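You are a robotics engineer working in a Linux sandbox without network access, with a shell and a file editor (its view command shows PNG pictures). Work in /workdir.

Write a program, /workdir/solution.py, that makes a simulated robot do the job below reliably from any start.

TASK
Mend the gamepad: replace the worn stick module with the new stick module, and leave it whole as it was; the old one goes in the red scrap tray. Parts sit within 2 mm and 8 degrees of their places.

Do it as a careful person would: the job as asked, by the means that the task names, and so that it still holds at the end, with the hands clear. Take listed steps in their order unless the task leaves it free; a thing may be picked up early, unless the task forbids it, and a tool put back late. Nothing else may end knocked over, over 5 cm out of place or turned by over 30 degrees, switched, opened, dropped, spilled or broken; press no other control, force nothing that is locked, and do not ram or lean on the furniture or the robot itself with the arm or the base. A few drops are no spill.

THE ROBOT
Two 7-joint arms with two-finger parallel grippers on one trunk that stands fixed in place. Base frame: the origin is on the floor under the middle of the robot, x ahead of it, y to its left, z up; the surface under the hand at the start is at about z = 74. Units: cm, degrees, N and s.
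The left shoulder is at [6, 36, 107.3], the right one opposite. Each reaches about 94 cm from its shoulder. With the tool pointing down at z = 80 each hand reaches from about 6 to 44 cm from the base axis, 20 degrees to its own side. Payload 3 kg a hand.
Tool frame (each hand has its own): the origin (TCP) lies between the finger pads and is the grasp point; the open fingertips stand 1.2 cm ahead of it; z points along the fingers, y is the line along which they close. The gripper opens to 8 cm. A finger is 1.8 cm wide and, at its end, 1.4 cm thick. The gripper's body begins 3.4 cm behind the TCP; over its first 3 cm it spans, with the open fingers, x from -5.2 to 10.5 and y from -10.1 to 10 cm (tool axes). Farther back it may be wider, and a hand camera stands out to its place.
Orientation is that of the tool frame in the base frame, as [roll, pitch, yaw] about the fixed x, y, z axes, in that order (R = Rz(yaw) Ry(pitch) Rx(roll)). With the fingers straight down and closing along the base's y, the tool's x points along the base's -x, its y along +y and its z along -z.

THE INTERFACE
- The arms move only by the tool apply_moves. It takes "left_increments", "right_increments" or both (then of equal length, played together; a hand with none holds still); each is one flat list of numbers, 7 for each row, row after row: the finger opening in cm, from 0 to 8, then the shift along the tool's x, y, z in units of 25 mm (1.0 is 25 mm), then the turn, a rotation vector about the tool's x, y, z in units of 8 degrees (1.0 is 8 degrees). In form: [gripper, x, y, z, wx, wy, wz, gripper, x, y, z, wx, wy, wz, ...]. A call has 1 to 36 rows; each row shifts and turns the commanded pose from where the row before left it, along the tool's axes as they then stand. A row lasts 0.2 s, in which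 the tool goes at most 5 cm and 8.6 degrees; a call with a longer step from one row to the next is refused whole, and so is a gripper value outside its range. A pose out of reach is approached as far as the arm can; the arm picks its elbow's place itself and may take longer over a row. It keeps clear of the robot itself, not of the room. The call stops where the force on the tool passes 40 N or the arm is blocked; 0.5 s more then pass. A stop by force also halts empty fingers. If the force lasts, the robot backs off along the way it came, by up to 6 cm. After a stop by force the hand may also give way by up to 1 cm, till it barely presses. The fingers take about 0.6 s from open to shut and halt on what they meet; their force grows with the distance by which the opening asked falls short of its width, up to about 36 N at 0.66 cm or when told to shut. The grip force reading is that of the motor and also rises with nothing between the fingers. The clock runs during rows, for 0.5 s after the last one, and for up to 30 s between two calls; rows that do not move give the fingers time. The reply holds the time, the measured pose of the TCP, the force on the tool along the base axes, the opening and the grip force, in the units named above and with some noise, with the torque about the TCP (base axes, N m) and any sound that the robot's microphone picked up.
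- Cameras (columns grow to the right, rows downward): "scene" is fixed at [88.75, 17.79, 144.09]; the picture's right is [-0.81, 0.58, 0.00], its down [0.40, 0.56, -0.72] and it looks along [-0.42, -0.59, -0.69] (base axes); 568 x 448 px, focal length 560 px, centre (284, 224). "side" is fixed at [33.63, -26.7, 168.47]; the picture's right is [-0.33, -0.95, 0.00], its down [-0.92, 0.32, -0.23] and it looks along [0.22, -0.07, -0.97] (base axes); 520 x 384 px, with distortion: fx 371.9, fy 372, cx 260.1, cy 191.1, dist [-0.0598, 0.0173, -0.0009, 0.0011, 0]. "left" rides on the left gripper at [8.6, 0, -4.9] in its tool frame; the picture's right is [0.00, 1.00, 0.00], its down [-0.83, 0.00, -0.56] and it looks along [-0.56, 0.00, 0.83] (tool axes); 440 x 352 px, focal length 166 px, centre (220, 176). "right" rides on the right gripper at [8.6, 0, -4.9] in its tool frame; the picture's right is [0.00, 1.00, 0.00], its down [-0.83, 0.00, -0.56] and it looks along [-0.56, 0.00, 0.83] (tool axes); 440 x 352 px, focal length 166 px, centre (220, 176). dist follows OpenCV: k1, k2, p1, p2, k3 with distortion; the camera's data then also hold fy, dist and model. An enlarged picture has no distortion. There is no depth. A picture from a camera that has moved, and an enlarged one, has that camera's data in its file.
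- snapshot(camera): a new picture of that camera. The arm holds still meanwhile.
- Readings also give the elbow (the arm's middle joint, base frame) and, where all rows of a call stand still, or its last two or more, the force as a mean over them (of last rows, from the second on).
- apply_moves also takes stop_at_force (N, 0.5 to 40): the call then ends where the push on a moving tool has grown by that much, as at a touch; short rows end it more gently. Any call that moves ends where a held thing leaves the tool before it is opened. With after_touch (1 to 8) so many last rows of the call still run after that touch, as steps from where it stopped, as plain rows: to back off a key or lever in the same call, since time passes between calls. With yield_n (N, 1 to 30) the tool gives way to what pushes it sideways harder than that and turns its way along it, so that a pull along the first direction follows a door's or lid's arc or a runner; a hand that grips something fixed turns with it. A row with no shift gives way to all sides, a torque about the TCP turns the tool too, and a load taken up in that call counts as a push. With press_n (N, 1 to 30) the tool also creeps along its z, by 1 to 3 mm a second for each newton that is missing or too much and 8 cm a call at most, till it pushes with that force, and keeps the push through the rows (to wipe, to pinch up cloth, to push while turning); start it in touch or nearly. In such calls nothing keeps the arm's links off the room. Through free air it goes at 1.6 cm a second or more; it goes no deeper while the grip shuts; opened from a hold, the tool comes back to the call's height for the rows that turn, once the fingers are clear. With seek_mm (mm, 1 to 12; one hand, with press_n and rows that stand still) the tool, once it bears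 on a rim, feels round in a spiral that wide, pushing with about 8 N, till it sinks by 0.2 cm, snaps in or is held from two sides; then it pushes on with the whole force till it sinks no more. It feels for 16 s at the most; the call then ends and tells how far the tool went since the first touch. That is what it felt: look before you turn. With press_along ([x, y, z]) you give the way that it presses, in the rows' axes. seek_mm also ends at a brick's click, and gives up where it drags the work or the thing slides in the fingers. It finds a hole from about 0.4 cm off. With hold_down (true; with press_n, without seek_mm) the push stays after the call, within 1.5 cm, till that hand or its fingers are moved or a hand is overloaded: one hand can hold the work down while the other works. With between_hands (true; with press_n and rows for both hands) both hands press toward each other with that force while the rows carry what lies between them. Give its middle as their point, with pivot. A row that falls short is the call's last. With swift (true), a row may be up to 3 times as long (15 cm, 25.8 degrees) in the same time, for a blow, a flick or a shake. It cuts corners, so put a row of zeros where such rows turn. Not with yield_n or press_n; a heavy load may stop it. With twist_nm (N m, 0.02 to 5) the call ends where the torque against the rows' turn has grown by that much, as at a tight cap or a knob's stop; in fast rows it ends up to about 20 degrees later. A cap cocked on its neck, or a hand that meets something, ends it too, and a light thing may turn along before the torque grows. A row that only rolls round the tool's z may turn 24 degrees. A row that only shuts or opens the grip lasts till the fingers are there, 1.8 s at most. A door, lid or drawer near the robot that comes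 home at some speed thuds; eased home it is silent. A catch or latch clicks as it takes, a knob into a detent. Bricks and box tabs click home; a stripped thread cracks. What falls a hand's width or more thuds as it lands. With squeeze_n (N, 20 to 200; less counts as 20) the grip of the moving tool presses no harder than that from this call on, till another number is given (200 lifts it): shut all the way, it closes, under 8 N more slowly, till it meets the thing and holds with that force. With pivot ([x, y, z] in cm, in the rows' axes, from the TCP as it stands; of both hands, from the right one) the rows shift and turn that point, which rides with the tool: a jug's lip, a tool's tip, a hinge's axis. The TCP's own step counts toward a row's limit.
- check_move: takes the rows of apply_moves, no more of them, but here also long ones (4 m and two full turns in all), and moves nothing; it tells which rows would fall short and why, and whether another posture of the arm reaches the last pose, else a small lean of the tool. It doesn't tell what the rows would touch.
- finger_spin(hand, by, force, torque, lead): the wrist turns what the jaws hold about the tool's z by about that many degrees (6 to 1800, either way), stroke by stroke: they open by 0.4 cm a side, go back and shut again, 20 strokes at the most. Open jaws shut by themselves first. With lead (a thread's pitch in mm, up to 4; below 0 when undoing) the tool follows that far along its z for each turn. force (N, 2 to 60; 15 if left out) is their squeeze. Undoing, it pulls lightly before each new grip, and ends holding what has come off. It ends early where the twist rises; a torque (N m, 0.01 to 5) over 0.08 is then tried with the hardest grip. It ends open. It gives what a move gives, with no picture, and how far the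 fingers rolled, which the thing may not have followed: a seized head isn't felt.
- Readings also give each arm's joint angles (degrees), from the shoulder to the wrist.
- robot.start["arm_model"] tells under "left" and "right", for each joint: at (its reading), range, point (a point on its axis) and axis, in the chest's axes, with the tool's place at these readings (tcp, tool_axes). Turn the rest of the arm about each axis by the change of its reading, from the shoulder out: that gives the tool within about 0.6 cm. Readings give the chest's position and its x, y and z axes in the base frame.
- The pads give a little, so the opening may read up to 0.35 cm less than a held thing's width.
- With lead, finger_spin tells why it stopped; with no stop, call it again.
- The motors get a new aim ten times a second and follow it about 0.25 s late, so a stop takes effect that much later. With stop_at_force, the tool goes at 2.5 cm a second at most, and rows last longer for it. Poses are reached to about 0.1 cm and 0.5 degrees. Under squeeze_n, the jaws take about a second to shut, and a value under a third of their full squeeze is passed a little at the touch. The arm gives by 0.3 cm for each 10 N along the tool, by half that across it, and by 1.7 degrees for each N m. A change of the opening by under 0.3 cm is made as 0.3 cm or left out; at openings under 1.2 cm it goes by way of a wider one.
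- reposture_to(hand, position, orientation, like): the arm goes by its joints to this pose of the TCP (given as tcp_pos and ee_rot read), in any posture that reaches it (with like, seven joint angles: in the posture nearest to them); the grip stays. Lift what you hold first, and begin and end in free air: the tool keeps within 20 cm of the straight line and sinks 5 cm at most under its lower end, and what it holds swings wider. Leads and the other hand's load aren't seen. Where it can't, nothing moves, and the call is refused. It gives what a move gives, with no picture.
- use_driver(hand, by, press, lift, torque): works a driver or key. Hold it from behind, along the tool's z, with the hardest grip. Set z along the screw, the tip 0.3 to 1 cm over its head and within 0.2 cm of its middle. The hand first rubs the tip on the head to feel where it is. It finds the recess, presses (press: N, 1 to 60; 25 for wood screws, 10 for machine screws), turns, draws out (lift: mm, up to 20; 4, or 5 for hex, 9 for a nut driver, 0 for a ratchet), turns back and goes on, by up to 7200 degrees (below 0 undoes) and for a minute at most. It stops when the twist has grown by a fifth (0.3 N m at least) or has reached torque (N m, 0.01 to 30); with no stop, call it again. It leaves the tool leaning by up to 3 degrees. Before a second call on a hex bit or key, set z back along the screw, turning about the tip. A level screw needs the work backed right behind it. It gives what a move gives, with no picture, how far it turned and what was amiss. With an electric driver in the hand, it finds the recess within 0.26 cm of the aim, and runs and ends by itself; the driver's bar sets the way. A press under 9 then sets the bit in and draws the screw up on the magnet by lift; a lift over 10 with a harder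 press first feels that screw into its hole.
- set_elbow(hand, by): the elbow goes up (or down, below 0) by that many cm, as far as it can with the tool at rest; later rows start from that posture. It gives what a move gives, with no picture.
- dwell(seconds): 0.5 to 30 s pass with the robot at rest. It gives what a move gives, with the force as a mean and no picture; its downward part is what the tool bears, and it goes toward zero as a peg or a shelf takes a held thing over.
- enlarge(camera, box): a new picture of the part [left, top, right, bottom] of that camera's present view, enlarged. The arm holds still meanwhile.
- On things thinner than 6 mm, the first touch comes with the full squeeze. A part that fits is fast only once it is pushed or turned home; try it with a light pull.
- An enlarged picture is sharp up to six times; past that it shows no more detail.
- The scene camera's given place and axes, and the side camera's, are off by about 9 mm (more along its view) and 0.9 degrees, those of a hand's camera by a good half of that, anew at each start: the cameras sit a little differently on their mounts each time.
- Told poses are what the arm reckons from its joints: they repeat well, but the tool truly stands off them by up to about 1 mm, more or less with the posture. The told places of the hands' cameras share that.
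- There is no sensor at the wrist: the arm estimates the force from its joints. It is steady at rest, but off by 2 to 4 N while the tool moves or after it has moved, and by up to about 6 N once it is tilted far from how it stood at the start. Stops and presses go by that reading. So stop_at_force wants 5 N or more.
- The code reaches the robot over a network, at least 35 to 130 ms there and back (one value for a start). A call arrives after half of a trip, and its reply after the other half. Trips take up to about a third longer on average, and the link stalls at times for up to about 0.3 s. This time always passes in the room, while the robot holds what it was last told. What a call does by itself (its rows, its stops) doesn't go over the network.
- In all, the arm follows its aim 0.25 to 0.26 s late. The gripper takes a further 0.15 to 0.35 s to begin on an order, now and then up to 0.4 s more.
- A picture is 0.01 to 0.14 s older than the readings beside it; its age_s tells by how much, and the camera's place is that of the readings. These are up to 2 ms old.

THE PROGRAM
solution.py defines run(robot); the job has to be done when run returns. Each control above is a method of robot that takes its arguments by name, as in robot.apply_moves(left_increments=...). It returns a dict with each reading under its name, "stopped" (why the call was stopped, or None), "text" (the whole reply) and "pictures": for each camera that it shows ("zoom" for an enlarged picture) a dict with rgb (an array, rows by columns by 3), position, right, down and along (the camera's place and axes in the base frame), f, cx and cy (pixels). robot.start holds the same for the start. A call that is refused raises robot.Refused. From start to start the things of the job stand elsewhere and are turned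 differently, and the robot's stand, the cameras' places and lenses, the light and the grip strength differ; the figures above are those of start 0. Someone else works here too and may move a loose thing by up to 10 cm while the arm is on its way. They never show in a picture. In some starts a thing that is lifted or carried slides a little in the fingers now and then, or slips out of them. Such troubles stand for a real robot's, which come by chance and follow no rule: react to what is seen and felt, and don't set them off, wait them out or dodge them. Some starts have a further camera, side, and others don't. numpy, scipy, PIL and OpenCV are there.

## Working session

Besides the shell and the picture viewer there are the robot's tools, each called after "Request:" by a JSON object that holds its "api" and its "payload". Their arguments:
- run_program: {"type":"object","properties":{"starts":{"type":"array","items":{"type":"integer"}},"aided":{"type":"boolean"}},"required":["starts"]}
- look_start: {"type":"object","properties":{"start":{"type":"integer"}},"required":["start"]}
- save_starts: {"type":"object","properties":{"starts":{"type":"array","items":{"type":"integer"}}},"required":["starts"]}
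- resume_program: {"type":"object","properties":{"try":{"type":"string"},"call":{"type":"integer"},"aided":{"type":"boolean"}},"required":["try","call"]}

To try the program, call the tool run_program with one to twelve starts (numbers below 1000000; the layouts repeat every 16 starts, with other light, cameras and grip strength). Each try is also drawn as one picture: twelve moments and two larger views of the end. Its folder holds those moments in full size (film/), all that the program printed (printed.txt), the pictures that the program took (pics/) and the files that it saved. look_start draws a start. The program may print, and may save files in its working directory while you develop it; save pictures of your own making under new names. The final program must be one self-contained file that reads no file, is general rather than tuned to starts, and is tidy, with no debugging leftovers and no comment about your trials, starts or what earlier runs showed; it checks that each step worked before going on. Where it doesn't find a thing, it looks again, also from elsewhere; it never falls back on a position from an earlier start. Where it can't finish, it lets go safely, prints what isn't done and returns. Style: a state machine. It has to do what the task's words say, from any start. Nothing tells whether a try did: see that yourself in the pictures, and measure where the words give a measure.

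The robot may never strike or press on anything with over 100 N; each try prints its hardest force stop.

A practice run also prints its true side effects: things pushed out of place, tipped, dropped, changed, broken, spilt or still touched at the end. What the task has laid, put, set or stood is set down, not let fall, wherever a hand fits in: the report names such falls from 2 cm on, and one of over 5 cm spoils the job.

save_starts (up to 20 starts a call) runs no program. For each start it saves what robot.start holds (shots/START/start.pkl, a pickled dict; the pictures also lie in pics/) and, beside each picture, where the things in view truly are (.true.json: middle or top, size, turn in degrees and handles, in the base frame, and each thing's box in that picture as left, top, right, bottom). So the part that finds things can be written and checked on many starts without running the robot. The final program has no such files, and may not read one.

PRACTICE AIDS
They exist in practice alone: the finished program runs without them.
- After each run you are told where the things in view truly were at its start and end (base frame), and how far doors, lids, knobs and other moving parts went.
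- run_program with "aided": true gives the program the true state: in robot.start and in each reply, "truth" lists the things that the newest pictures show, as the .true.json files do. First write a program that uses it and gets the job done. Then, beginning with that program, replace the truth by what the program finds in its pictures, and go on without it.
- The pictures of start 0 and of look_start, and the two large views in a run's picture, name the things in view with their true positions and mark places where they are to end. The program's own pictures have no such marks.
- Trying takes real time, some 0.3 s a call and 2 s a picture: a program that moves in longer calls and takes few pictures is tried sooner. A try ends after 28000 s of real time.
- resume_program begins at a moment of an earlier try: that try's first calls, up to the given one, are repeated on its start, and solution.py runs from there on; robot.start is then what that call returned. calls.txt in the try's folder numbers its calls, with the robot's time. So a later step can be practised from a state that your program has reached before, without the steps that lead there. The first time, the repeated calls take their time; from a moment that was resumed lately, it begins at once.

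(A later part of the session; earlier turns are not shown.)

Request:
{"api": "run_program", "payload": {"starts": [66,67,68,69,70,71,72,73,74,75], "aided": true}}

```text
start 66: the program ran to its end; ended at 1085 s after 762 calls; force stops 0; side effects: none; picture: runs/069_start66/film.png
truly, at the start (base frame, cm): gamepad shell middle [60.4, -31.9, 75.9], turned -108.0 degrees; stick module middle [64.2, -17.3, 76.0], turned -109.0 degrees; faceplate middle [62.3, -32.5, 76.8], turned -108.0 degrees; thumb cap middle [62.1, -30.4, 78.1], turned -108.0 degrees; thumb cap middle [60.8, -34.0, 78.1], turned -108.0 degrees; direction disc middle [64.4, -28.1, 77.7], turned -108.0 degrees; red scrap tray top [52.0, -13.0, 74.4], turned 16.0 degrees; red scrap tray middle [52.0, -13.0, 75.0], turned -164.0 degrees; blue plug middle [52.4, 2.6, 74.6], turned -90.0 degrees; blue lead middle [41.2, 5.0, 74.3]; blue plug middle [52.4, 7.4, 74.6], turned -90.0 degrees; pink parts holder middle [64.2, -17.3, 74.5], turned -109.0 degrees; orange plug middle [52.4, 13.6, 74.5], turned -90.0 degrees; orange lead middle [41.2, 16.0, 74.3]; orange plug middle [52.4, 18.4, 74.5], turned -90.0 degrees; green plug middle [52.7, 24.6, 74.6], turned -90.0 degrees
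truly, at the end (base frame, cm): gamepad shell middle [60.4, -31.9, 75.9], turned -109.0 degrees; stick module middle [62.1, -30.5, 76.8], turned -109.0 degrees; faceplate middle [62.3, -32.6, 76.8], turned -109.0 degrees; thumb cap middle [62.1, -30.5, 78.1], turned -109.0 degrees; thumb cap middle [60.9, -34.1, 78.1], turned -109.0 degrees; direction disc middle [64.4, -28.2, 77.7], turned 15.0 degrees; worn stick module middle [52.2, -12.9, 75.8], turned -93.0 degrees; red scrap tray top [52.0, -13.0, 74.4], turned 16.0 degrees; pink parts holder middle [64.2, -17.3, 74.5], turned -109.0 degrees; gamepad leaflet middle [86.9, -27.4, 87.3], turned -94.0 degrees; red scrap tray middle [52.0, -13.0, 75.0], turned -164.0 degrees; green lead middle [41.2, 27.0, 74.3]; lens brush middle [42.0, 49.0, 78.4], turned -90.0 degrees; orange lead middle [41.2, 16.0, 74.3]; green plug middle [52.7, 29.4, 74.6], turned -90.0 degrees; small spray bottle middle [49.0, 49.5, 79.3], turned -90.0 degrees
#200 FAULT direction disc (57.02 -30.56 78.65 y-91.8 t0.5) pad (56.27 -35.37 74.04 y-91.8 t0.0)
#202 park: the direction disc has slipped
#202 LOST direction disc (49.49 -29.04 78.75 y-91.9 t0.1) pad (56.27 -35.37 74.04 y-91.8 t0.0)
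#624 FAULT right cap (43.41 -37.26 75.27 y-91.8 t0.0) pad (56.27 -35.41 74.04 y-92.5 t0.0)
#626 fit: the right cap has slipped
#626 LOST right cap (43.39 -37.29 79.03 y-91.8 t0.0) pad (56.27 -35.41 74.04 y-92.5 t0.0)
end; elbow gap 17; cpu 41

start 67: the program ran to its end; ended at 986 s after 715 calls; force stops 0; side effects: none; picture: runs/069_start67/film.png
truly, at the start (base frame, cm): gamepad shell middle [67.4, -40.4, 75.9], turned -100.0 degrees; stick module middle [71.1, -18.0, 76.0], turned -96.0 degrees; faceplate middle [69.4, -40.7, 76.8], turned -100.0 degrees; thumb cap middle [68.8, -38.7, 78.1], turned -100.0 degrees; thumb cap middle [68.2, -42.4, 78.1], turned -100.0 degrees; direction disc middle [70.8, -36.1, 77.7], turned -100.0 degrees; red scrap tray top [59.5, -19.1, 74.4], turned -149.0 degrees; blue lead middle [51.2, 0.0, 74.3]; blue plug middle [62.4, -2.4, 74.6], turned -90.0 degrees; blue plug middle [62.4, 2.4, 74.6], turned -90.0 degrees; red scrap tray middle [59.5, -19.1, 75.0], turned 31.0 degrees; orange lead middle [51.2, 11.0, 74.3]; orange plug middle [62.4, 8.6, 74.5], turned -90.0 degrees; orange plug middle [62.4, 13.4, 74.5], turned -90.0 degrees; pink parts holder middle [71.1, -18.0, 74.5], turned -96.0 degrees; green lead middle [51.2, 22.0, 74.3]
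truly, at the end (base frame, cm): gamepad shell middle [67.2, -39.7, 75.9], turned -99.0 degrees; stick module middle [68.6, -38.0, 76.8], turned -9.0 degrees; faceplate middle [69.2, -40.0, 76.8], turned -99.0 degrees; thumb cap middle [68.6, -38.0, 78.1], turned -99.0 degrees; thumb cap middle [68.0, -41.8, 78.1], turned -99.0 degrees; direction disc middle [70.5, -35.4, 77.7], turned -99.0 degrees; worn stick module middle [61.2, -20.5, 75.8], turned -88.0 degrees; red scrap tray top [59.5, -19.1, 74.4], turned -149.0 degrees; gamepad leaflet middle [87.5, -35.8, 87.3], turned -91.0 degrees; pink parts holder middle [71.1, -18.0, 74.5], turned -96.0 degrees; red scrap tray middle [59.5, -19.1, 75.0], turned 31.0 degrees; green lead middle [51.2, 22.0, 74.3]; blue plug middle [62.4, -2.4, 74.6], turned -90.0 degrees; small spray bottle middle [59.0, 44.5, 79.3], turned -90.0 degrees; orange lead middle [51.2, 11.0, 74.3]
#303 FAULT worn module (57.78 -33.13 78.27 y-91.2 t0.0) pad (58.73 -35.02 73.91 y-91.2 t0.0)
#305 scrap: the worn module has slipped
#305 LOST worn module (59.74 -18.94 78.29 y-91.2 t0.1) pad (58.73 -35.02 73.91 y-91.2 t0.0)
#341 FAULT new module (71.12 -18.19 74.51 y-96.2 t0.0) pad (58.73 -35.02 73.91 y-91.2 t0.0)
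#343 take_up: the new module has slipped
#343 LOST new module (71.14 -18.22 75.72 y-96.2 t0.0) pad (58.73 -35.02 73.91 y-91.2 t0.0)
end; elbow gap 22; cpu 39

start 68: the program ran to its end; ended at 898 s after 634 calls; force stops 0; side effects: none; picture: runs/069_start68/film.png
truly, at the start (base frame, cm): gamepad shell middle [49.1, -36.5, 75.9], turned -90.0 degrees; stick module middle [55.1, -14.4, 76.0], turned -103.0 degrees; faceplate middle [51.1, -36.5, 76.8], turned -90.0 degrees; thumb cap middle [50.2, -34.6, 78.1], turned -90.0 degrees; thumb cap middle [50.2, -38.4, 78.1], turned -90.0 degrees; direction disc middle [51.7, -31.7, 77.7], turned -90.0 degrees; red scrap tray top [45.0, -9.5, 74.4], turned 90.0 degrees; pink parts holder middle [55.1, -14.4, 74.5], turned -103.0 degrees; red scrap tray middle [45.0, -9.5, 75.0], turned -90.0 degrees; blue plug middle [47.4, 2.6, 74.6], turned -90.0 degrees; blue plug middle [47.4, 7.4, 74.6], turned -90.0 degrees; gamepad leaflet middle [82.1, -28.2, 87.3], turned -97.0 degrees; orange plug middle [47.4, 13.6, 74.5], turned -90.0 degrees; blue lead middle [36.2, 5.0, 74.3]; wiring chart middle [79.4, 21.5, 92.8], turned -90.0 degrees; orange plug middle [47.4, 18.4, 74.5], turned -90.0 degrees
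truly, at the end (base frame, cm): gamepad shell middle [48.9, -36.2, 75.9], turned -91.0 degrees; stick module middle [50.0, -34.3, 76.8], turned -90.0 degrees; faceplate middle [50.9, -36.2, 76.8], turned -91.0 degrees; thumb cap middle [50.0, -34.3, 78.1], turned -91.0 degrees; thumb cap middle [50.0, -38.1, 78.1], turned -91.0 degrees; direction disc middle [51.6, -31.4, 77.7], turned -91.0 degrees; worn stick module middle [45.2, -9.3, 75.8], turned -121.0 degrees; red scrap tray top [45.0, -9.5, 74.4], turned 90.0 degrees; pink parts holder middle [55.1, -14.4, 74.5], turned -103.0 degrees; green lead middle [36.2, 27.0, 74.3]; lens brush middle [37.0, 49.0, 78.4], turned -90.0 degrees; gamepad leaflet middle [82.1, -28.2, 87.3], turned -97.0 degrees; orange lead middle [36.2, 16.0, 74.3]; green plug middle [47.7, 29.4, 74.6], turned -90.0 degrees; red scrap tray middle [45.0, -9.5, 75.0], turned -90.0 degrees; green plug middle [47.7, 24.6, 74.6], turned -90.0 degrees
#89 FAULT right cap (50.08 -38.47 79.03 y-89.9 t0.2) pad (51.12 -36.47 74.03 y-89.9 t0.0)
#91 park: the right cap has slipped
#91 LOST right cap (39.62 -38.37 78.98 y-89.9 t0.1) pad (51.12 -36.47 74.03 y-89.9 t0.0)
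#269 FAULT faceplate (40.73 -25.30 78.96 y-23.6 t0.2) pad (50.97 -36.48 74.03 y-90.1 t0.0)
#271 park: the faceplate has slipped
#271 LOST faceplate (37.29 -21.63 79.00 y0.2 t0.3) pad (50.97 -36.48 74.03 y-90.1 t0.0)
end; elbow gap 14; cpu 34

start 69: the program ran to its end; ended at 896 s after 699 calls; force stops 0; side effects: none; picture: runs/069_start69/film.png
truly, at the start (base frame, cm): gamepad shell middle [68.8, -41.3, 75.9], turned -117.0 degrees; stick module middle [77.6, -25.7, 76.0], turned -71.0 degrees; faceplate middle [70.6, -42.3, 76.8], turned -117.0 degrees; thumb cap middle [70.6, -40.1, 78.1], turned -117.0 degrees; thumb cap middle [68.9, -43.5, 78.1], turned -117.0 degrees; direction disc middle [73.3, -38.2, 77.7], turned -117.0 degrees; red scrap tray top [56.0, -24.2, 74.4], turned 54.0 degrees; blue lead middle [51.2, 0.0, 74.3]; blue plug middle [62.4, -2.4, 74.6], turned -90.0 degrees; red scrap tray middle [56.0, -24.2, 75.0], turned -126.0 degrees; blue plug middle [62.4, 2.4, 74.6], turned -90.0 degrees; orange lead middle [51.2, 11.0, 74.3]; orange plug middle [62.4, 8.6, 74.5], turned -90.0 degrees; orange plug middle [62.4, 13.4, 74.5], turned -90.0 degrees; green lead middle [51.2, 22.0, 74.3]; green plug middle [62.7, 19.6, 74.6], turned -90.0 degrees
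truly, at the end (base frame, cm): gamepad shell middle [49.3, -39.2, 75.9], turned -91.0 degrees; stick module middle [60.9, -45.8, 75.0], turned 94.0 degrees; stick module middle [50.3, -41.1, 76.8], turned -91.0 degrees; faceplate middle [66.2, -39.2, 74.6], turned -60.0 degrees; thumb cap middle [48.8, -19.4, 74.9], turned -92.0 degrees; thumb cap middle [45.7, -26.1, 74.9], turned -92.0 degrees; direction disc middle [65.5, -27.2, 74.4], turned -92.0 degrees; worn stick module middle [55.9, -24.2, 75.8], turned -91.0 degrees; red scrap tray top [56.0, -24.2, 74.4], turned 54.0 degrees; red scrap tray middle [56.0, -24.2, 75.0], turned -126.0 degrees; pink parts holder middle [77.6, -25.7, 74.5], turned -71.0 degrees; gamepad leaflet middle [95.2, -33.9, 87.3], turned -98.0 degrees; lens brush middle [52.0, 44.0, 78.4], turned -90.0 degrees; green lead middle [51.2, 22.0, 74.3]; small spray bottle middle [59.0, 44.5, 79.3], turned -90.0 degrees; orange lead middle [51.2, 11.0, 74.3]
#249 FAULT faceplate (51.31 -39.30 77.44 y-91.8 t0.1) pad (51.27 -39.26 74.28 y-91.8 t0.0)
#251 take_off: the faceplate has slipped
#251 LOST faceplate (51.22 -39.31 79.29 y-91.8 t0.1) pad (51.27 -39.26 74.28 y-91.8 t0.0)
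#452 FAULT new module (50.45 -37.31 76.92 y-91.0 t0.4) pad (51.35 -39.21 74.28 y-91.0 t0.0)
#454 fit: the new module has slipped
#454 LOST new module (50.51 -37.29 76.87 y-91.0 t0.2) pad (51.35 -39.21 74.28 y-91.0 t0.0)
#477 park: the new module is not where it was
#505 take_up: the new module is not where it was
#533 take_up: the new module is not where it was
#560 take_up: the new module is not where it was
#588 take_up: the new module is not where it was
#615 take_up: the new module is not where it was
#643 take_up: the new module is not where it was
#670 take_up: the new module is not where it was
#698 take_up: the new module is not where it was
#699 not done: the new module is not on the pad
#699 not done: the right cap is not on the pad
#699 not done: the left cap is not on the pad
#699 not done: the direction disc is not on the pad
#699 not done: the faceplate is not on the pad
end; elbow gap 19; cpu 49

start 70: the program ran to its end; ended at 933 s after 665 calls; force stops 0; side effects: none; picture: runs/069_start70/film.png
truly, at the start (base frame, cm): gamepad shell middle [50.8, -35.6, 75.9], turned -84.0 degrees; stick module middle [47.8, -9.2, 76.0], turned -75.0 degrees; faceplate middle [52.8, -35.4, 76.8], turned -84.0 degrees; thumb cap middle [51.7, -33.6, 78.1], turned -84.0 degrees; thumb cap middle [52.1, -37.3, 78.1], turned -84.0 degrees; direction disc middle [52.9, -30.5, 77.7], turned -84.0 degrees; red scrap tray top [53.4, -19.7, 74.4], turned -55.0 degrees; blue plug middle [47.4, 2.6, 74.6], turned -90.0 degrees; pink parts holder middle [47.8, -9.2, 74.5], turned -75.0 degrees; blue plug middle [47.4, 7.4, 74.6], turned -90.0 degrees; blue lead middle [36.2, 5.0, 74.3]; orange plug middle [47.4, 13.6, 74.5], turned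 -90.0 degrees; red scrap tray middle [53.4, -19.7, 75.0], turned 125.0 degrees; orange plug middle [47.4, 18.4, 74.5], turned -90.0 degrees; orange lead middle [36.2, 16.0, 74.3]; green plug middle [47.7, 24.6, 74.6], turned -90.0 degrees
truly, at the end (base frame, cm): gamepad shell middle [50.7, -35.4, 75.9], turned -84.0 degrees; stick module middle [51.6, -33.4, 76.8], turned -84.0 degrees; faceplate middle [52.7, -35.2, 76.8], turned -84.0 degrees; thumb cap middle [51.6, -33.4, 78.1], turned -84.0 degrees; thumb cap middle [52.0, -37.1, 78.1], turned -85.0 degrees; direction disc middle [52.8, -30.3, 77.7], turned -84.0 degrees; worn stick module middle [53.6, -19.4, 75.8], turned -84.0 degrees; red scrap tray top [53.4, -19.7, 74.4], turned -55.0 degrees; red scrap tray middle [53.4, -19.7, 75.0], turned 125.0 degrees; green lead middle [36.2, 27.0, 74.3]; gamepad leaflet middle [80.4, -24.6, 87.3], turned -83.0 degrees; lens brush middle [37.0, 49.0, 78.4], turned -90.0 degrees; orange lead middle [36.2, 16.0, 74.3]; pink parts holder middle [47.7, -9.3, 74.5], turned -75.0 degrees; green plug middle [47.7, 29.4, 74.6], turned -90.0 degrees; small spray bottle middle [44.0, 49.5, 79.3], turned -90.0 degrees
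#289 FAULT worn module (51.61 -33.74 77.47 y-83.9 t0.1) pad (52.74 -35.52 74.04 y-84.0 t0.0)
#291 scrap: the worn module has slipped
#291 LOST worn module (45.77 -27.07 77.40 y-84.1 t0.0) pad (52.74 -35.52 74.04 y-84.0 t0.0)
#395 FAULT new module (45.76 -26.90 77.55 y-83.7 t0.2) pad (52.78 -35.54 74.04 y-83.9 t0.0)
#397 fit: the new module has slipped
#397 LOST new module (50.48 -32.40 77.53 y-84.1 t0.1) pad (52.78 -35.54 74.04 y-83.9 t0.0)
end; elbow gap 15; cpu 37

start 71: the program ran to its end; ended at 961 s after 571 calls; force stops 0; side effects: none; picture: runs/069_start71/film.png
truly, at the start (base frame, cm): gamepad shell middle [60.2, -38.6, 75.9], turned -46.0 degrees; stick module middle [66.5, -18.1, 76.0], turned -96.0 degrees; faceplate middle [61.7, -37.2, 76.8], turned -46.0 degrees; thumb cap middle [59.7, -36.4, 78.1], turned -46.0 degrees; thumb cap middle [62.3, -39.2, 78.1], turned -46.0 degrees; direction disc middle [58.8, -33.3, 77.7], turned -46.0 degrees; red scrap tray top [57.4, -15.4, 74.4], turned 92.0 degrees; blue lead middle [46.2, -5.0, 74.3]; blue plug middle [57.4, -2.6, 74.6], turned -90.0 degrees; blue plug middle [57.5, -7.4, 74.6], turned -90.0 degrees; orange lead middle [46.2, 6.0, 74.3]; orange plug middle [57.4, 3.6, 74.5], turned -90.0 degrees; red scrap tray middle [57.4, -15.4, 75.0], turned -88.0 degrees; orange plug middle [57.4, 8.4, 74.5], turned -90.0 degrees; green plug middle [57.7, 14.6, 74.6], turned -90.0 degrees; green lead middle [46.2, 17.0, 74.3]
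truly, at the end (base frame, cm): gamepad shell middle [56.6, -35.6, 75.9], turned -93.0 degrees; stick module middle [66.5, -18.1, 76.0], turned -96.0 degrees; stick module middle [57.6, -37.5, 76.8], turned -93.0 degrees; faceplate middle [58.6, -35.7, 76.8], turned -93.0 degrees; thumb cap middle [77.4, -34.5, 74.9], turned -89.0 degrees; thumb cap middle [57.6, -48.0, 74.9], turned -93.0 degrees; direction disc middle [59.4, -30.9, 77.7], turned -93.0 degrees; worn stick module middle [57.8, -33.7, 76.8], turned -93.0 degrees; red scrap tray top [57.4, -15.4, 74.4], turned 92.0 degrees; gamepad leaflet middle [87.6, -38.3, 87.3], turned -97.0 degrees; pink parts holder middle [66.5, -18.1, 74.5], turned -96.0 degrees; red scrap tray middle [57.4, -15.4, 75.0], turned -88.0 degrees; small spray bottle middle [54.0, 39.5, 79.3], turned -90.0 degrees; green lead middle [46.2, 17.0, 74.3]; blue plug middle [57.5, -7.4, 74.6], turned -90.0 degrees; orange lead middle [46.2, 6.0, 74.3]
#146 FAULT left cap (57.75 -33.73 78.98 y-92.8 t0.6) pad (58.54 -35.69 74.00 y-92.8 t0.0)
#148 park: the left cap has slipped
#148 LOST left cap (66.71 -35.18 79.00 y-92.9 t0.3) pad (58.54 -35.69 74.00 y-92.8 t0.0)
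#192 drag: the hand has no room at the left cap
#234 drag: the hand has no room at the left cap
#276 drag: the hand has no room at the left cap
#318 drag: the hand has no room at the left cap
#360 drag: the hand has no room at the left cap
#402 drag: the hand has no room at the left cap
#444 drag: the hand has no room at the left cap
#486 drag: the hand has no room at the left cap
#528 drag: the hand has no room at the left cap
#570 drag: the hand has no room at the left cap
#571 not done: the worn module is not in the tray
#571 not done: the new module is not on the pad
#571 not done: the right cap is not on the pad
#571 not done: the left cap is not on the pad
end; elbow gap 24; cpu 212

start 72: the program ran to its end; ended at 958 s after 701 calls; force stops 0; side effects: none; picture: runs/069_start72/film.png
truly, at the start (base frame, cm): gamepad shell middle [60.9, -33.0, 75.9], turned -85.0 degrees; stick module middle [66.6, -17.9, 76.0], turned -88.0 degrees; faceplate middle [62.9, -32.8, 76.8], turned -85.0 degrees; thumb cap middle [61.8, -31.0, 78.1], turned -85.0 degrees; thumb cap middle [62.1, -34.8, 78.1], turned -85.0 degrees; direction disc middle [63.1, -28.0, 77.7], turned -85.0 degrees; red scrap tray top [60.0, -9.5, 74.4], turned 90.0 degrees; blue plug middle [62.4, 2.6, 74.6], turned -90.0 degrees; blue plug middle [62.4, 7.4, 74.6], turned -90.0 degrees; blue lead middle [51.2, 5.0, 74.3]; orange plug middle [62.4, 13.6, 74.5], turned -90.0 degrees; red scrap tray middle [60.0, -9.5, 75.0], turned -90.0 degrees; orange lead middle [51.2, 16.0, 74.3]; orange plug middle [62.4, 18.4, 74.5], turned -90.0 degrees; green plug middle [62.7, 24.6, 74.6], turned -90.0 degrees; pink parts holder middle [66.6, -17.9, 74.5], turned -88.0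 degrees
truly, at the end (base frame, cm): gamepad shell middle [60.9, -32.9, 75.9], turned -87.0 degrees; stick module middle [61.9, -30.9, 76.8], turned -86.0 degrees; faceplate middle [62.9, -32.8, 76.8], turned -87.0 degrees; thumb cap middle [61.9, -30.9, 78.1], turned -87.0 degrees; thumb cap middle [62.1, -34.7, 78.1], turned -86.0 degrees; direction disc middle [63.3, -27.9, 77.7], turned 145.0 degrees; worn stick module middle [60.1, -9.4, 75.8], turned -116.0 degrees; red scrap tray top [60.0, -9.5, 74.4], turned 90.0 degrees; gamepad leaflet middle [87.2, -30.0, 87.3], turned -87.0 degrees; pink parts holder middle [66.6, -17.9, 74.5], turned -88.0 degrees; red scrap tray middle [60.0, -9.5, 75.0], turned -90.0 degrees; green lead middle [51.2, 27.0, 74.3]; lens brush middle [52.0, 49.0, 78.4], turned -90.0 degrees; orange lead middle [51.2, 16.0, 74.3]; blue plug middle [62.4, 2.6, 74.6], turned -90.0 degrees
#160 FAULT direction disc (63.11 -27.87 78.60 y-85.5 t0.3) pad (62.95 -32.72 73.99 y-85.5 t0.0)
#162 park: the direction disc has slipped
#162 LOST direction disc (55.88 -19.80 78.63 y-85.1 t0.3) pad (62.95 -32.72 73.99 y-85.5 t0.0)
#426 FAULT direction disc (58.08 -22.94 76.48 y0.0 t0.1) pad (62.98 -32.70 73.99 y-86.8 t0.0)
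#428 park: the direction disc has slipped
#428 LOST direction disc (47.59 -22.93 76.62 y3.4 t0.2) pad (62.98 -32.70 73.99 y-86.8 t0.0)
#614 take_up: the right cap has been moved
end; elbow gap 17; cpu 37

start 73: the program ran to its end; ended at 1274 s after 851 calls; force stops 0; side effects: none; picture: runs/069_start73/film.png
truly, at the start (base frame, cm): gamepad shell middle [53.7, -44.4, 75.9], turned -80.0 degrees; stick module middle [63.0, -28.7, 76.0], turned -98.0 degrees; faceplate middle [55.6, -44.0, 76.8], turned -80.0 degrees; thumb cap middle [54.4, -42.3, 78.1], turned -80.0 degrees; thumb cap middle [55.1, -46.0, 78.1], turned -80.0 degrees; direction disc middle [55.4, -39.2, 77.7], turned -80.0 degrees; red scrap tray top [48.2, -21.3, 74.4], turned -87.0 degrees; wiring chart middle [79.4, 11.5, 92.8], turned -90.0 degrees; blue plug middle [47.4, -2.6, 74.6], turned -90.0 degrees; orange plug middle [47.4, 3.6, 74.5], turned -90.0 degrees; blue plug middle [47.5, -7.4, 74.6], turned -90.0 degrees; orange plug middle [47.4, 8.4, 74.5], turned -90.0 degrees; green plug middle [47.7, 14.6, 74.6], turned -90.0 degrees; green plug middle [47.7, 19.4, 74.6], turned -90.0 degrees; red scrap tray middle [48.2, -21.3, 75.0], turned 93.0 degrees; blue lead middle [36.2, -5.0, 74.3]
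truly, at the end (base frame, cm): gamepad shell middle [50.5, -41.2, 75.9], turned -92.0 degrees; stick module middle [41.5, -33.0, 75.0], turned -61.0 degrees; stick module middle [51.5, -43.1, 76.8], turned -92.0 degrees; faceplate middle [35.9, -20.1, 74.6], turned -46.0 degrees; thumb cap middle [36.9, -49.6, 74.9], turned -92.0 degrees; thumb cap middle [59.2, -50.4, 74.9], turned -92.0 degrees; direction disc middle [59.4, -19.8, 74.4], turned -92.0 degrees; worn stick module middle [48.2, -21.1, 75.8], turned -123.0 degrees; red scrap tray top [48.2, -21.3, 74.4], turned -87.0 degrees; red scrap tray middle [48.2, -21.3, 75.0], turned 93.0 degrees; pink parts holder middle [63.0, -28.7, 74.5], turned -98.0 degrees; blue plug middle [47.5, -7.4, 74.6], turned -90.0 degrees; blue lead middle [36.2, -5.0, 74.3]; blue plug middle [47.4, -2.6, 74.6], turned -90.0 degrees; orange plug middle [47.4, 3.6, 74.5], turned -90.0 degrees; green lead middle [36.2, 17.0, 74.3]
#395 FAULT new module (55.54 -28.67 75.28 y-91.6 t0.1) pad (51.04 -41.14 74.03 y-92.0 t0.0)
#397 fit: the new module has slipped
#397 LOST new module (55.53 -28.65 76.97 y-91.6 t0.0) pad (51.04 -41.14 74.03 y-92.0 t0.0)
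#462 FAULT new module (45.77 -36.44 76.98 y-48.4 t0.3) pad (51.02 -41.16 74.03 y-91.6 t0.0)
#464 fit: the new module has slipped
#464 LOST new module (45.80 -36.49 77.12 y-91.8 t0.1) pad (51.02 -41.16 74.03 y-91.6 t0.0)
#636 rescue: the fingers did not close on the new module
#699 rescue: the fingers did not close on the new module
#825 rescue: there is no free spot for the new module
#829 park: there is no free spot for the new module
#833 park: there is no free spot for the new module
#837 park: there is no free spot for the new module
#841 park: there is no free spot for the new module
#845 park: there is no free spot for the new module
#849 park: there is no free spot for the new module
#851 withdraw: the new module has slipped
#851 not done: the new module is not on the pad
#851 not done: the right cap is not on the pad
#851 not done: the left cap is not on the pad
#851 not done: the direction disc is not on the pad
#851 not done: the faceplate is not on the pad
end; elbow gap 21; cpu 79

start 74: the program ran to its end; ended at 1409 s after 984 calls; force stops 0; side effects: none; picture: runs/069_start74/film.png
truly, at the start (base frame, cm): gamepad shell middle [69.0, -42.3, 75.9], turned -21.0 degrees; stick module middle [78.5, -17.3, 76.0], turned -90.0 degrees; faceplate middle [69.7, -40.5, 76.8], turned -21.0 degrees; thumb cap middle [67.6, -40.7, 78.1], turned -21.0 degrees; thumb cap middle [71.2, -42.0, 78.1], turned -21.0 degrees; direction disc middle [65.4, -38.2, 77.7], turned -21.0 degrees; red scrap tray top [65.0, -14.5, 74.4], turned 90.0 degrees; blue plug middle [67.4, -2.4, 74.6], turned -90.0 degrees; blue lead middle [56.2, 0.0, 74.3]; blue plug middle [67.4, 2.4, 74.6], turned -90.0 degrees; red scrap tray middle [65.0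, -14.5, 75.0], turned -90.0 degrees; orange plug middle [67.4, 8.6, 74.5], turned -90.0 degrees; orange lead middle [56.2, 11.0, 74.3]; orange plug middle [67.4, 13.4, 74.5], turned -90.0 degrees; pink parts holder middle [78.5, -17.3, 74.5], turned -90.0 degrees; green plug middle [67.7, 19.6, 74.6], turned -90.0 degrees
truly, at the end (base frame, cm): gamepad shell middle [68.8, -42.6, 75.9], turned -21.0 degrees; stick module middle [67.4, -40.8, 76.8], turned -21.0 degrees; faceplate middle [69.5, -40.7, 76.8], turned -21.0 degrees; thumb cap middle [67.4, -40.9, 78.1], turned 6.0 degrees; thumb cap middle [71.0, -42.2, 78.1], turned 4.0 degrees; direction disc middle [65.3, -38.4, 77.7], turned 150.0 degrees; worn stick module middle [65.1, -14.4, 75.8], turned -123.0 degrees; red scrap tray top [65.0, -14.5, 74.4], turned 90.0 degrees; pink parts holder middle [78.5, -17.3, 74.5], turned -90.0 degrees; gamepad leaflet middle [101.8, -33.1, 87.3], turned -85.0 degrees; red scrap tray middle [65.0, -14.5, 75.0], turned -90.0 degrees; lens brush middle [57.0, 44.0, 78.4], turned -90.0 degrees; green lead middle [56.2, 22.0, 74.3]
#194 FAULT direction disc (62.81 -28.17 78.56 y-91.7 t8.3) pad (62.11 -33.03 74.11 y-92.0 t0.0)
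#196 park: the direction disc has slipped
#196 LOST direction disc (58.99 -25.44 78.63 y-75.9 t5.4) pad (62.11 -33.03 74.11 y-92.0 t0.0)
#633 take_up: the faceplate has been moved
#708 FAULT direction disc (62.98 -28.23 78.29 y-93.0 t0.1) pad (62.08 -32.98 74.11 y-93.1 t0.0)
#710 fit: the direction disc has slipped
#710 LOST direction disc (62.91 -28.23 78.29 y-93.0 t0.1) pad (62.08 -32.98 74.11 y-93.1 t0.0)
end; elbow gap 19; cpu 51

start 75: the program ran to its end; ended at 1035 s after 747 calls; force stops 0; side effects: none; picture: runs/069_start75/film.png
truly, at the start (base frame, cm): gamepad shell middle [62.6, -32.9, 75.9], turned -39.0 degrees; stick module middle [65.4, -15.4, 76.0], turned -74.0 degrees; faceplate middle [63.9, -31.4, 76.8], turned -39.0 degrees; thumb cap middle [61.9, -30.8, 78.1], turned -39.0 degrees; thumb cap middle [64.8, -33.3, 78.1], turned -39.0 degrees; direction disc middle [60.6, -27.8, 77.7], turned -39.0 degrees; red scrap tray top [53.2, -14.4, 74.4], turned 83.0 degrees; blue plug middle [57.4, 2.6, 74.6], turned -90.0 degrees; blue plug middle [57.4, 7.4, 74.6], turned -90.0 degrees; orange plug middle [57.4, 13.6, 74.5], turned -90.0 degrees; orange plug middle [57.4, 18.4, 74.5], turned -90.0 degrees; blue lead middle [46.2, 5.0, 74.3]; pink parts holder middle [65.4, -15.4, 74.5], turned -74.0 degrees; red scrap tray middle [53.2, -14.4, 75.0], turned -97.0 degrees; wiring chart middle [89.4, 21.5, 92.8], turned -90.0 degrees; orange lead middle [46.2, 16.0, 74.3]
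truly, at the end (base frame, cm): gamepad shell middle [62.6, -33.0, 75.9], turned -40.0 degrees; stick module middle [61.9, -30.9, 76.8], turned -39.0 degrees; faceplate middle [63.9, -31.4, 76.8], turned -40.0 degrees; thumb cap middle [61.9, -30.9, 78.1], turned 3.0 degrees; thumb cap middle [64.8, -33.3, 78.1], turned -40.0 degrees; direction disc middle [60.6, -27.9, 77.7], turned -40.0 degrees; worn stick module middle [53.2, -14.3, 75.8], turned -93.0 degrees; red scrap tray top [53.2, -14.4, 74.4], turned 83.0 degrees; pink parts holder middle [65.4, -15.4, 74.5], turned -74.0 degrees; gamepad leaflet middle [90.0, -23.4, 87.3], turned -96.0 degrees; red scrap tray middle [53.2, -14.4, 75.0], turned -97.0 degrees; green lead middle [46.2, 27.0, 74.3]; lens brush middle [47.0, 49.0, 78.4], turned -90.0 degrees; orange lead middle [46.2, 16.0, 74.3]; small spray bottle middle [54.0, 49.5, 79.3], turned -90.0 degrees; green plug middle [57.7, 29.4, 74.6], turned -90.0 degrees
#147 FAULT left cap (54.20 -29.69 78.28 y-92.4 t0.1) pad (54.95 -31.56 74.05 y-92.4 t0.0)
#149 take_off: the left cap has slipped
#149 LOST left cap (54.12 -29.56 79.01 y-92.4 t0.6) pad (54.95 -31.56 74.05 y-92.4 t0.0)
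#563 FAULT left cap (42.01 -25.08 75.24 y-60.0 t0.1) pad (55.09 -31.55 74.05 y-92.6 t0.0)
#565 fit: the left cap has slipped
#565 LOST left cap (42.06 -25.05 79.01 y-60.0 t0.0) pad (55.09 -31.55 74.05 y-92.6 t0.0)
end; elbow gap 17; cpu 40
```

```bash
cd /workdir; wc -l dev/src/*.py; cat dev/build.sh; cat dev/src/1_models.py
```

```text
  308 dev/src/1_models.py
  295 dev/src/2_vision.py
   79 dev/src/3_room.py
  167 dev/src/4_hands.py
  318 dev/src/5_bench.py
  535 dev/src/6_job.py
 1702 total
#!/bin/bash
# build.sh [verbosity|final] [checkpoint] [experiment file]
cd /workdir; cat dev/src/[0-9]*.py > solution.py
if [ "$1" != final ]; then echo "MOST_TROUBLES=${MT:-8}; VERBOSE=${1:-1}; RESUME='${2:+/workdir/$2}'; CKPT=${CKPT:-1}; FAULT=${FAULT:-0}" >> solution.py; cat dev/debug.py $3 >> solution.py; fi
python -c "import ast;ast.parse(open('solution.py').read())"
"""Mend the gamepad: swap its worn stick module for the new one.

The right hand does the work and looks through its own camera; the left hand holds the pad down
while a part is pulled. Every thing is a set of rounded prisms that is first found by its colours
and then fitted to the edges in a close picture. A state machine (class Job) takes the caps, the
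disc, the faceplate and the worn module off, fits the new module and puts the rest back on.

Units are cm, degrees and N. Poses are 4 x 4 matrices with z up. A hand's pose has its origin at
the TCP, its y along the line on which the fingers close and its camera on the -x side.
"""
import contextlib
import copy
import itertools
import re

import cv2
import numpy as np
from scipy import ndimage
from scipy.spatial.transform import Rotation
from scipy.stats import theilslopes


class Trouble(Exception):
    """A step did not turn out as it should."""


# ------------------------------------------------------------------------------------------ poses

def pose(x=0.0, y=0.0, z=0.0, yaw=0.0, lean=0.0):
    """The pose at a point, turned by yaw; a lean above 0 tips its underside toward its x."""
    matrix = np.eye(4)
    matrix[:3, :3] = Rotation.from_euler("ZY", [yaw, -lean], degrees=True).as_matrix()
    matrix[:3, 3] = x, y, z
    return matrix


def twist(step):
    """The pose made of a shift and a rotation vector."""
    matrix = pose(*step[:3])
    matrix[:3, :3] = Rotation.from_rotvec(step[3:], degrees=True).as_matrix()
    return matrix


def turn_between(start, end):
    """The rotation vector from one pose to another, in the first one's axes."""
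    return Rotation.from_matrix(start[:3, :3].T @ end[:3, :3]).as_rotvec(degrees=True)


def apart(first, second):
    return float(np.linalg.norm(first[:3, 3] - second[:3, 3]))


def raised(matrix, by):
    return pose(z=by) @ matrix


def apply(matrix, points):
    return np.asarray(points) @ matrix[:3, :3].T + matrix[:3, 3]


def yaw_of(matrix):
    return float(np.degrees(np.arctan2(-matrix[0, 1], matrix[1, 1])))


def tilt_of(matrix):
    return float(np.degrees(np.arccos(np.clip(matrix[2, 2], -1.0, 1.0))))


def wrapped(angle, middle=0.0):
    return (angle - middle + 180.0) % 360.0 - 180.0 + middle


def ramp(value, low, high):
    return np.clip((value - low) / (high - low), 0.0, 1.0)


inverse = np.linalg.inv


# ----------------------------------------------------------------------------------------- shapes

class Solid:
    """An upright prism with rounded corners. Only a sharp one is exact enough to be fitted."""

    def __init__(self, colour, half, radius, low, high, at=(0, 0, 0), bevel=0.0, sharp=True):
        self.colour, self.half, self.radius = colour, np.array(half, float), radius
        self.low, self.high, self.sharp = low, high, sharp
        self.frame = pose(at[0], at[1], 0.0, at[2])
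        self.owner = None
        angles = (np.arange(32) + 0.5) * np.pi / 16
        spokes = np.c_[np.cos(angles), np.sin(angles)]
        rings = [np.c_[np.sign(spokes) * (self.half - radius) + spokes * max(radius - inset, 0.0),
                       np.full(32, z)]
                 for z, inset in ((low, 0.0), (high - bevel, 0.0), (high, bevel))]
        self.points = apply(self.frame, np.vstack(rings))

    def placed(self, matrix, owner=None, sunk=-np.inf):
        """A copy at a pose, less what is hidden in a socket of that depth."""
        other = copy.copy(self)
        other.points = apply(matrix, np.maximum(self.points, [-np.inf, -np.inf, sunk]))
        other.frame, other.owner = matrix @ self.frame, owner
        return other

    def hides(self, other, eye):
        """Whether it stands out above the other's foot, as seen from the eye."""
        up = np.array([0.0, 0.0, 1.0])
        if self.owner is other.owner:
            up = other.frame[:3, 2] * np.sign((eye - other.frame[:3, 3]) @ other.frame[:3, 2] - other.low)
        return (self.points @ up).max() > (other.points @ up).min() + 0.1

    def distance(self, points):
        local = apply(inverse(self.frame), points)
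        beyond = np.maximum(np.abs(local[:, :2]) - self.half + self.radius, 0.0)
        sideways = np.hypot(*beyond.T) - self.radius
        upward = np.maximum(local[:, 2] - self.high, self.low - local[:, 2])
        outside = np.hypot(np.maximum(sideways, 0.0), np.maximum(upward, 0.0))
        return outside + np.minimum(np.maximum(sideways, upward), 0.0)


def cylinder(colour, radius, low, high, at=(0, 0), **options):
    return Solid(colour, (radius, radius), radius, low, high, (*at, 0), **options)


def block(xs, ys, zs):
    """A piece of a hand, given by its extent along each axis."""
    half = np.ptp(xs) / 2, np.ptp(ys) / 2
    return Solid("hand", half, 0.0, *zs, (np.mean(xs), np.mean(ys), 0), sharp=False)


STICKS = ((1.9, -0.9), (-1.9, -0.9))
POST = (-4.8, 0.6)
BUTTONS = ((5.75, 0.6), (4.8, 1.55), (3.85, 0.6), (4.8, -0.35))

SHELL = [Solid("dark", (7.45, 3.26), 1.29, 0.1, 2.2, bevel=0.18),
         Solid("green", (3.41, 0.71), 0.01, 2.2, 2.21, (0, 1.5, 0)),
         cylinder("grey", 0.3, 2.2, 3.8, POST, sharp=False),
         *[Solid("dark", (1.75, 3.0), 1.3, 0.0, 2.3, (5.75 * side, -5.2, 14 * side), sharp=False)
           for side in (1, -1)],
         *[Solid("grey", (1.7, 0.45), 0.1, 0.8, 2.0, (4.55 * side, 3.6, 0), sharp=False)
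           for side in (1, -1)]]
PLATE = [Solid("light", (6.8, 2.7), 1.0, 0.0, 1.0, bevel=0.07),
         *[cylinder("button", 0.43, 1.0, 1.245, at, bevel=0.05) for at in BUTTONS]]
DISC = [cylinder("grey", 1.2, 0.0, 0.88, bevel=0.05)]
CAP = [cylinder("teal", 1.04, 0.0, 0.08), cylinder("teal", 0.5, 0.0, 1.0),
       cylinder("teal", 0.94, 0.9, 1.7, bevel=0.1)]
HOLDER = [Solid("pink", (2.5, 2.5), 0.31, 0.0, 1.0, bevel=0.05)]
TRAY = [Solid("red", (4.15, 3.65), 0.85, 0.0, 2.0, bevel=0.05)]
TRAY_MOUTH = Solid("red", (3.6, 3.1), 0.4, 2.0, 2.0)


def module(colour):
    return [Solid(colour, (1.01, 1.01), 0.08, 0.0, 1.4, bevel=0.06),
            Solid("in " + colour, (0.75, 0.75), 0.01, 1.4, 1.41),
            cylinder("stick", 0.55, 1.4, 1.8, bevel=0.2, sharp=False),
            cylinder("stick", 0.3, 1.4, 2.8, sharp=False)]


def hand_solids(width):
    solids = [block((-2.3, 2.3), (-10.2, 10.2), (3.45, 11.0)),
              block((2.3, 5.2), (-1.7, 1.7), (4.5, 8.4)),
              block((-11.2, -2.3), (-1.5, 1.5), (4.5, 8.2)),
              block((-4.5, 4.5), (-4.5, 4.5), (11.0, 28.0)),
              block((-3.0, 3.0), (-9.3, 9.3), (12.0, 16.0))]
    return solids + finger_solids(width)


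def finger_solids(width):
    return [block((-depth, depth), (side * width / 2, side * (width / 2 + thickness)), zs)
            for side in (1, -1)
            for depth, thickness, zs in ((0.95, 1.45, (-1.2, 1.0)), (1.1, 2.7, (1.0, 3.45)))]


def underside(solids):
    """Points on the solids' lower faces and upper corners, for checks of clearance."""
    clouds = []
    for solid in solids:
        xs, ys = (np.linspace(-half, half, int(half * 1.6) + 2) for half in solid.half)
        face = np.array(list(itertools.product(xs, ys, [solid.low])))
        corners = np.array(list(itertools.product(xs[[0, -1]], ys[[0, -1]], [solid.high])))
        clouds.append(apply(solid.frame, np.vstack([face, corners])))
    return np.vstack(clouds)


class Grasp:
    """A hand's pose on a thing, and the width that the fingers close on."""

    def __init__(self, at, width, play=1.7):
        self.at, self.width = at, width
        self.opening = min(width + play, 8.0)

    def tipped(self, lean):
        """The same grasp, swung about the place where the fingers touch."""
        return Grasp(self.at @ pose(z=-0.8, lean=lean) @ pose(z=0.8), self.width, 0.9)


class Thing:
    """A loose thing. It lies by itself, or sits at a seat of its host, or is held by a hand."""

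    def __init__(self, name, shape, symmetry, grasps=()):
        self.name, self.shape, self.symmetry, self.grasps = name, shape, symmetry, grasps
        self.host, self.seat, self.sunk = None, None, 0.0
        self.riders = []

    @property
    def pose(self):
        return self.seat if self.host is None else self.host.pose @ self.seat

    @property
    def extent(self):
        return max(np.hypot(*solid.points[:, :2].T).max() for solid in self.shape)

    @property
    def middle(self):
        """The middle of its body, in its own frame."""
        return pose(z=self.shape[-1 if self.shape is CAP else 0].high / 2)

    @property
    def carrier(self):
        """The thing that it sits on, or else itself."""
        return self.host if isinstance(self.host, Thing) else self

    def put(self, seat, host=None, sunk=0.0):
        if self.host is not None:
            self.host.riders.remove(self)
        self.host, self.seat, self.sunk = host, seat, sunk
        if host is not None:
            host.riders.append(self)

    @contextlib.contextmanager
    def supposed(self, place):
        """Lets it lie at the place, if one is given, for as long as a plan is tried out."""
        before = self.seat, self.host, self.sunk
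        if place is not None:
            self.put(place)
        try:
            yield
        finally:
            self.put(*before)

    def solids(self, matrix=None):
        """Its solids and those of its riders, where it is or at the given pose."""
        matrix = self.pose if matrix is None else matrix
        solids = [solid.placed(matrix, self, self.sunk) for solid in self.shape]
        for rider in self.riders:
            solids += rider.solids(matrix @ rider.seat)
        return solids


class Part(Thing):
    """A thing that snaps onto the pad. Its first grasp is the one that it is fitted with.

    A tight part is pulled while the left hand holds the pad. The hands then only have room for
    each other with the grasp `pull` and with the left finger at `hold` on the pad's handle.
    """

    def __init__(self, name, shape, symmetry, grasps, home, entry, pull, hold, tight=True):
        super().__init__(name, shape, symmetry, grasps)
        self.home, self.entry = home, entry
        self.pull, self.hold, self.tight = pull, pose(*hold[:2], 3.6, hold[2]), tight
        self.fast = False

    @property
    def off_grasp(self):
        return self.pull if self.tight else self.grasps[0]

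    def snap_onto(self, pad):
        self.put(self.home, pad, pad.shape[0].high - self.home[2, 3])
        self.fast = True


def make_grasp(height, width, turn=0, lean=0, along=0.0):
    return Grasp(pose(along, 0, height + 0.012 * lean, 180 + turn, lean), width)


def grasps_around(height, width, turns, leans=(0, 20), along=0.0):
    return [make_grasp(height, width, turn, lean, along) for lean in leans for turn in turns]


ANY_TURN = (0, 30, -30, 60, -60, 90, -90, 120, -120, 150, -150, 180)


def make_pad():
    handles = [Grasp(pose(6.05 * side, -5.6, 1.8, turn + 14 * side), 3.4)
               for turn in (90, -90) for side in (-1, 1)]
    return Thing("gamepad", SHELL, 360, grasps_around(2.2, 6.45, (0, 180), (0,)) + handles)


def make_cap(name, stick):
    return Part(name, CAP, 0, grasps_around(1.8, 1.78, ANY_TURN), pose(*stick, 3.2), 1.0,
                make_grasp(1.8, 1.78, 12, 20), (-6.1, -6.1, 3.0), tight=False)


def make_disc():
    return Part("direction disc", DISC, 0, grasps_around(1.38, 2.3, ANY_TURN), pose(*POST, 3.2), 0.6,
                make_grasp(1.33, 2.3, 42, 21), (-6.1, -6.1, 33.0))


def make_plate():
    grasps = [grasp for along in (0.5, -3.0, 3.0, -5.0, 5.0)
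              for grasp in grasps_around(1.4, 5.35, (0, 180), along=along)]
    return Part("faceplate", PLATE, 360, grasps, pose(z=2.2), 2.0,
                make_grasp(1.35, 5.35, 0, 20, 0.8), (-5.1, -5.1, 0.0))


def make_module(name, stick):
    grasps = grasps_around(2.15, 1.9, (0, 90, -90, 180)) + grasps_around(3.2, 0.55, ANY_TURN, (0,))
    return Part(name, module("green"), 90, grasps, pose(*stick, 1.4), 0.8,
                make_grasp(3.1, 0.55, 40, 20), (-5.5, -5.5, 29.0))
```

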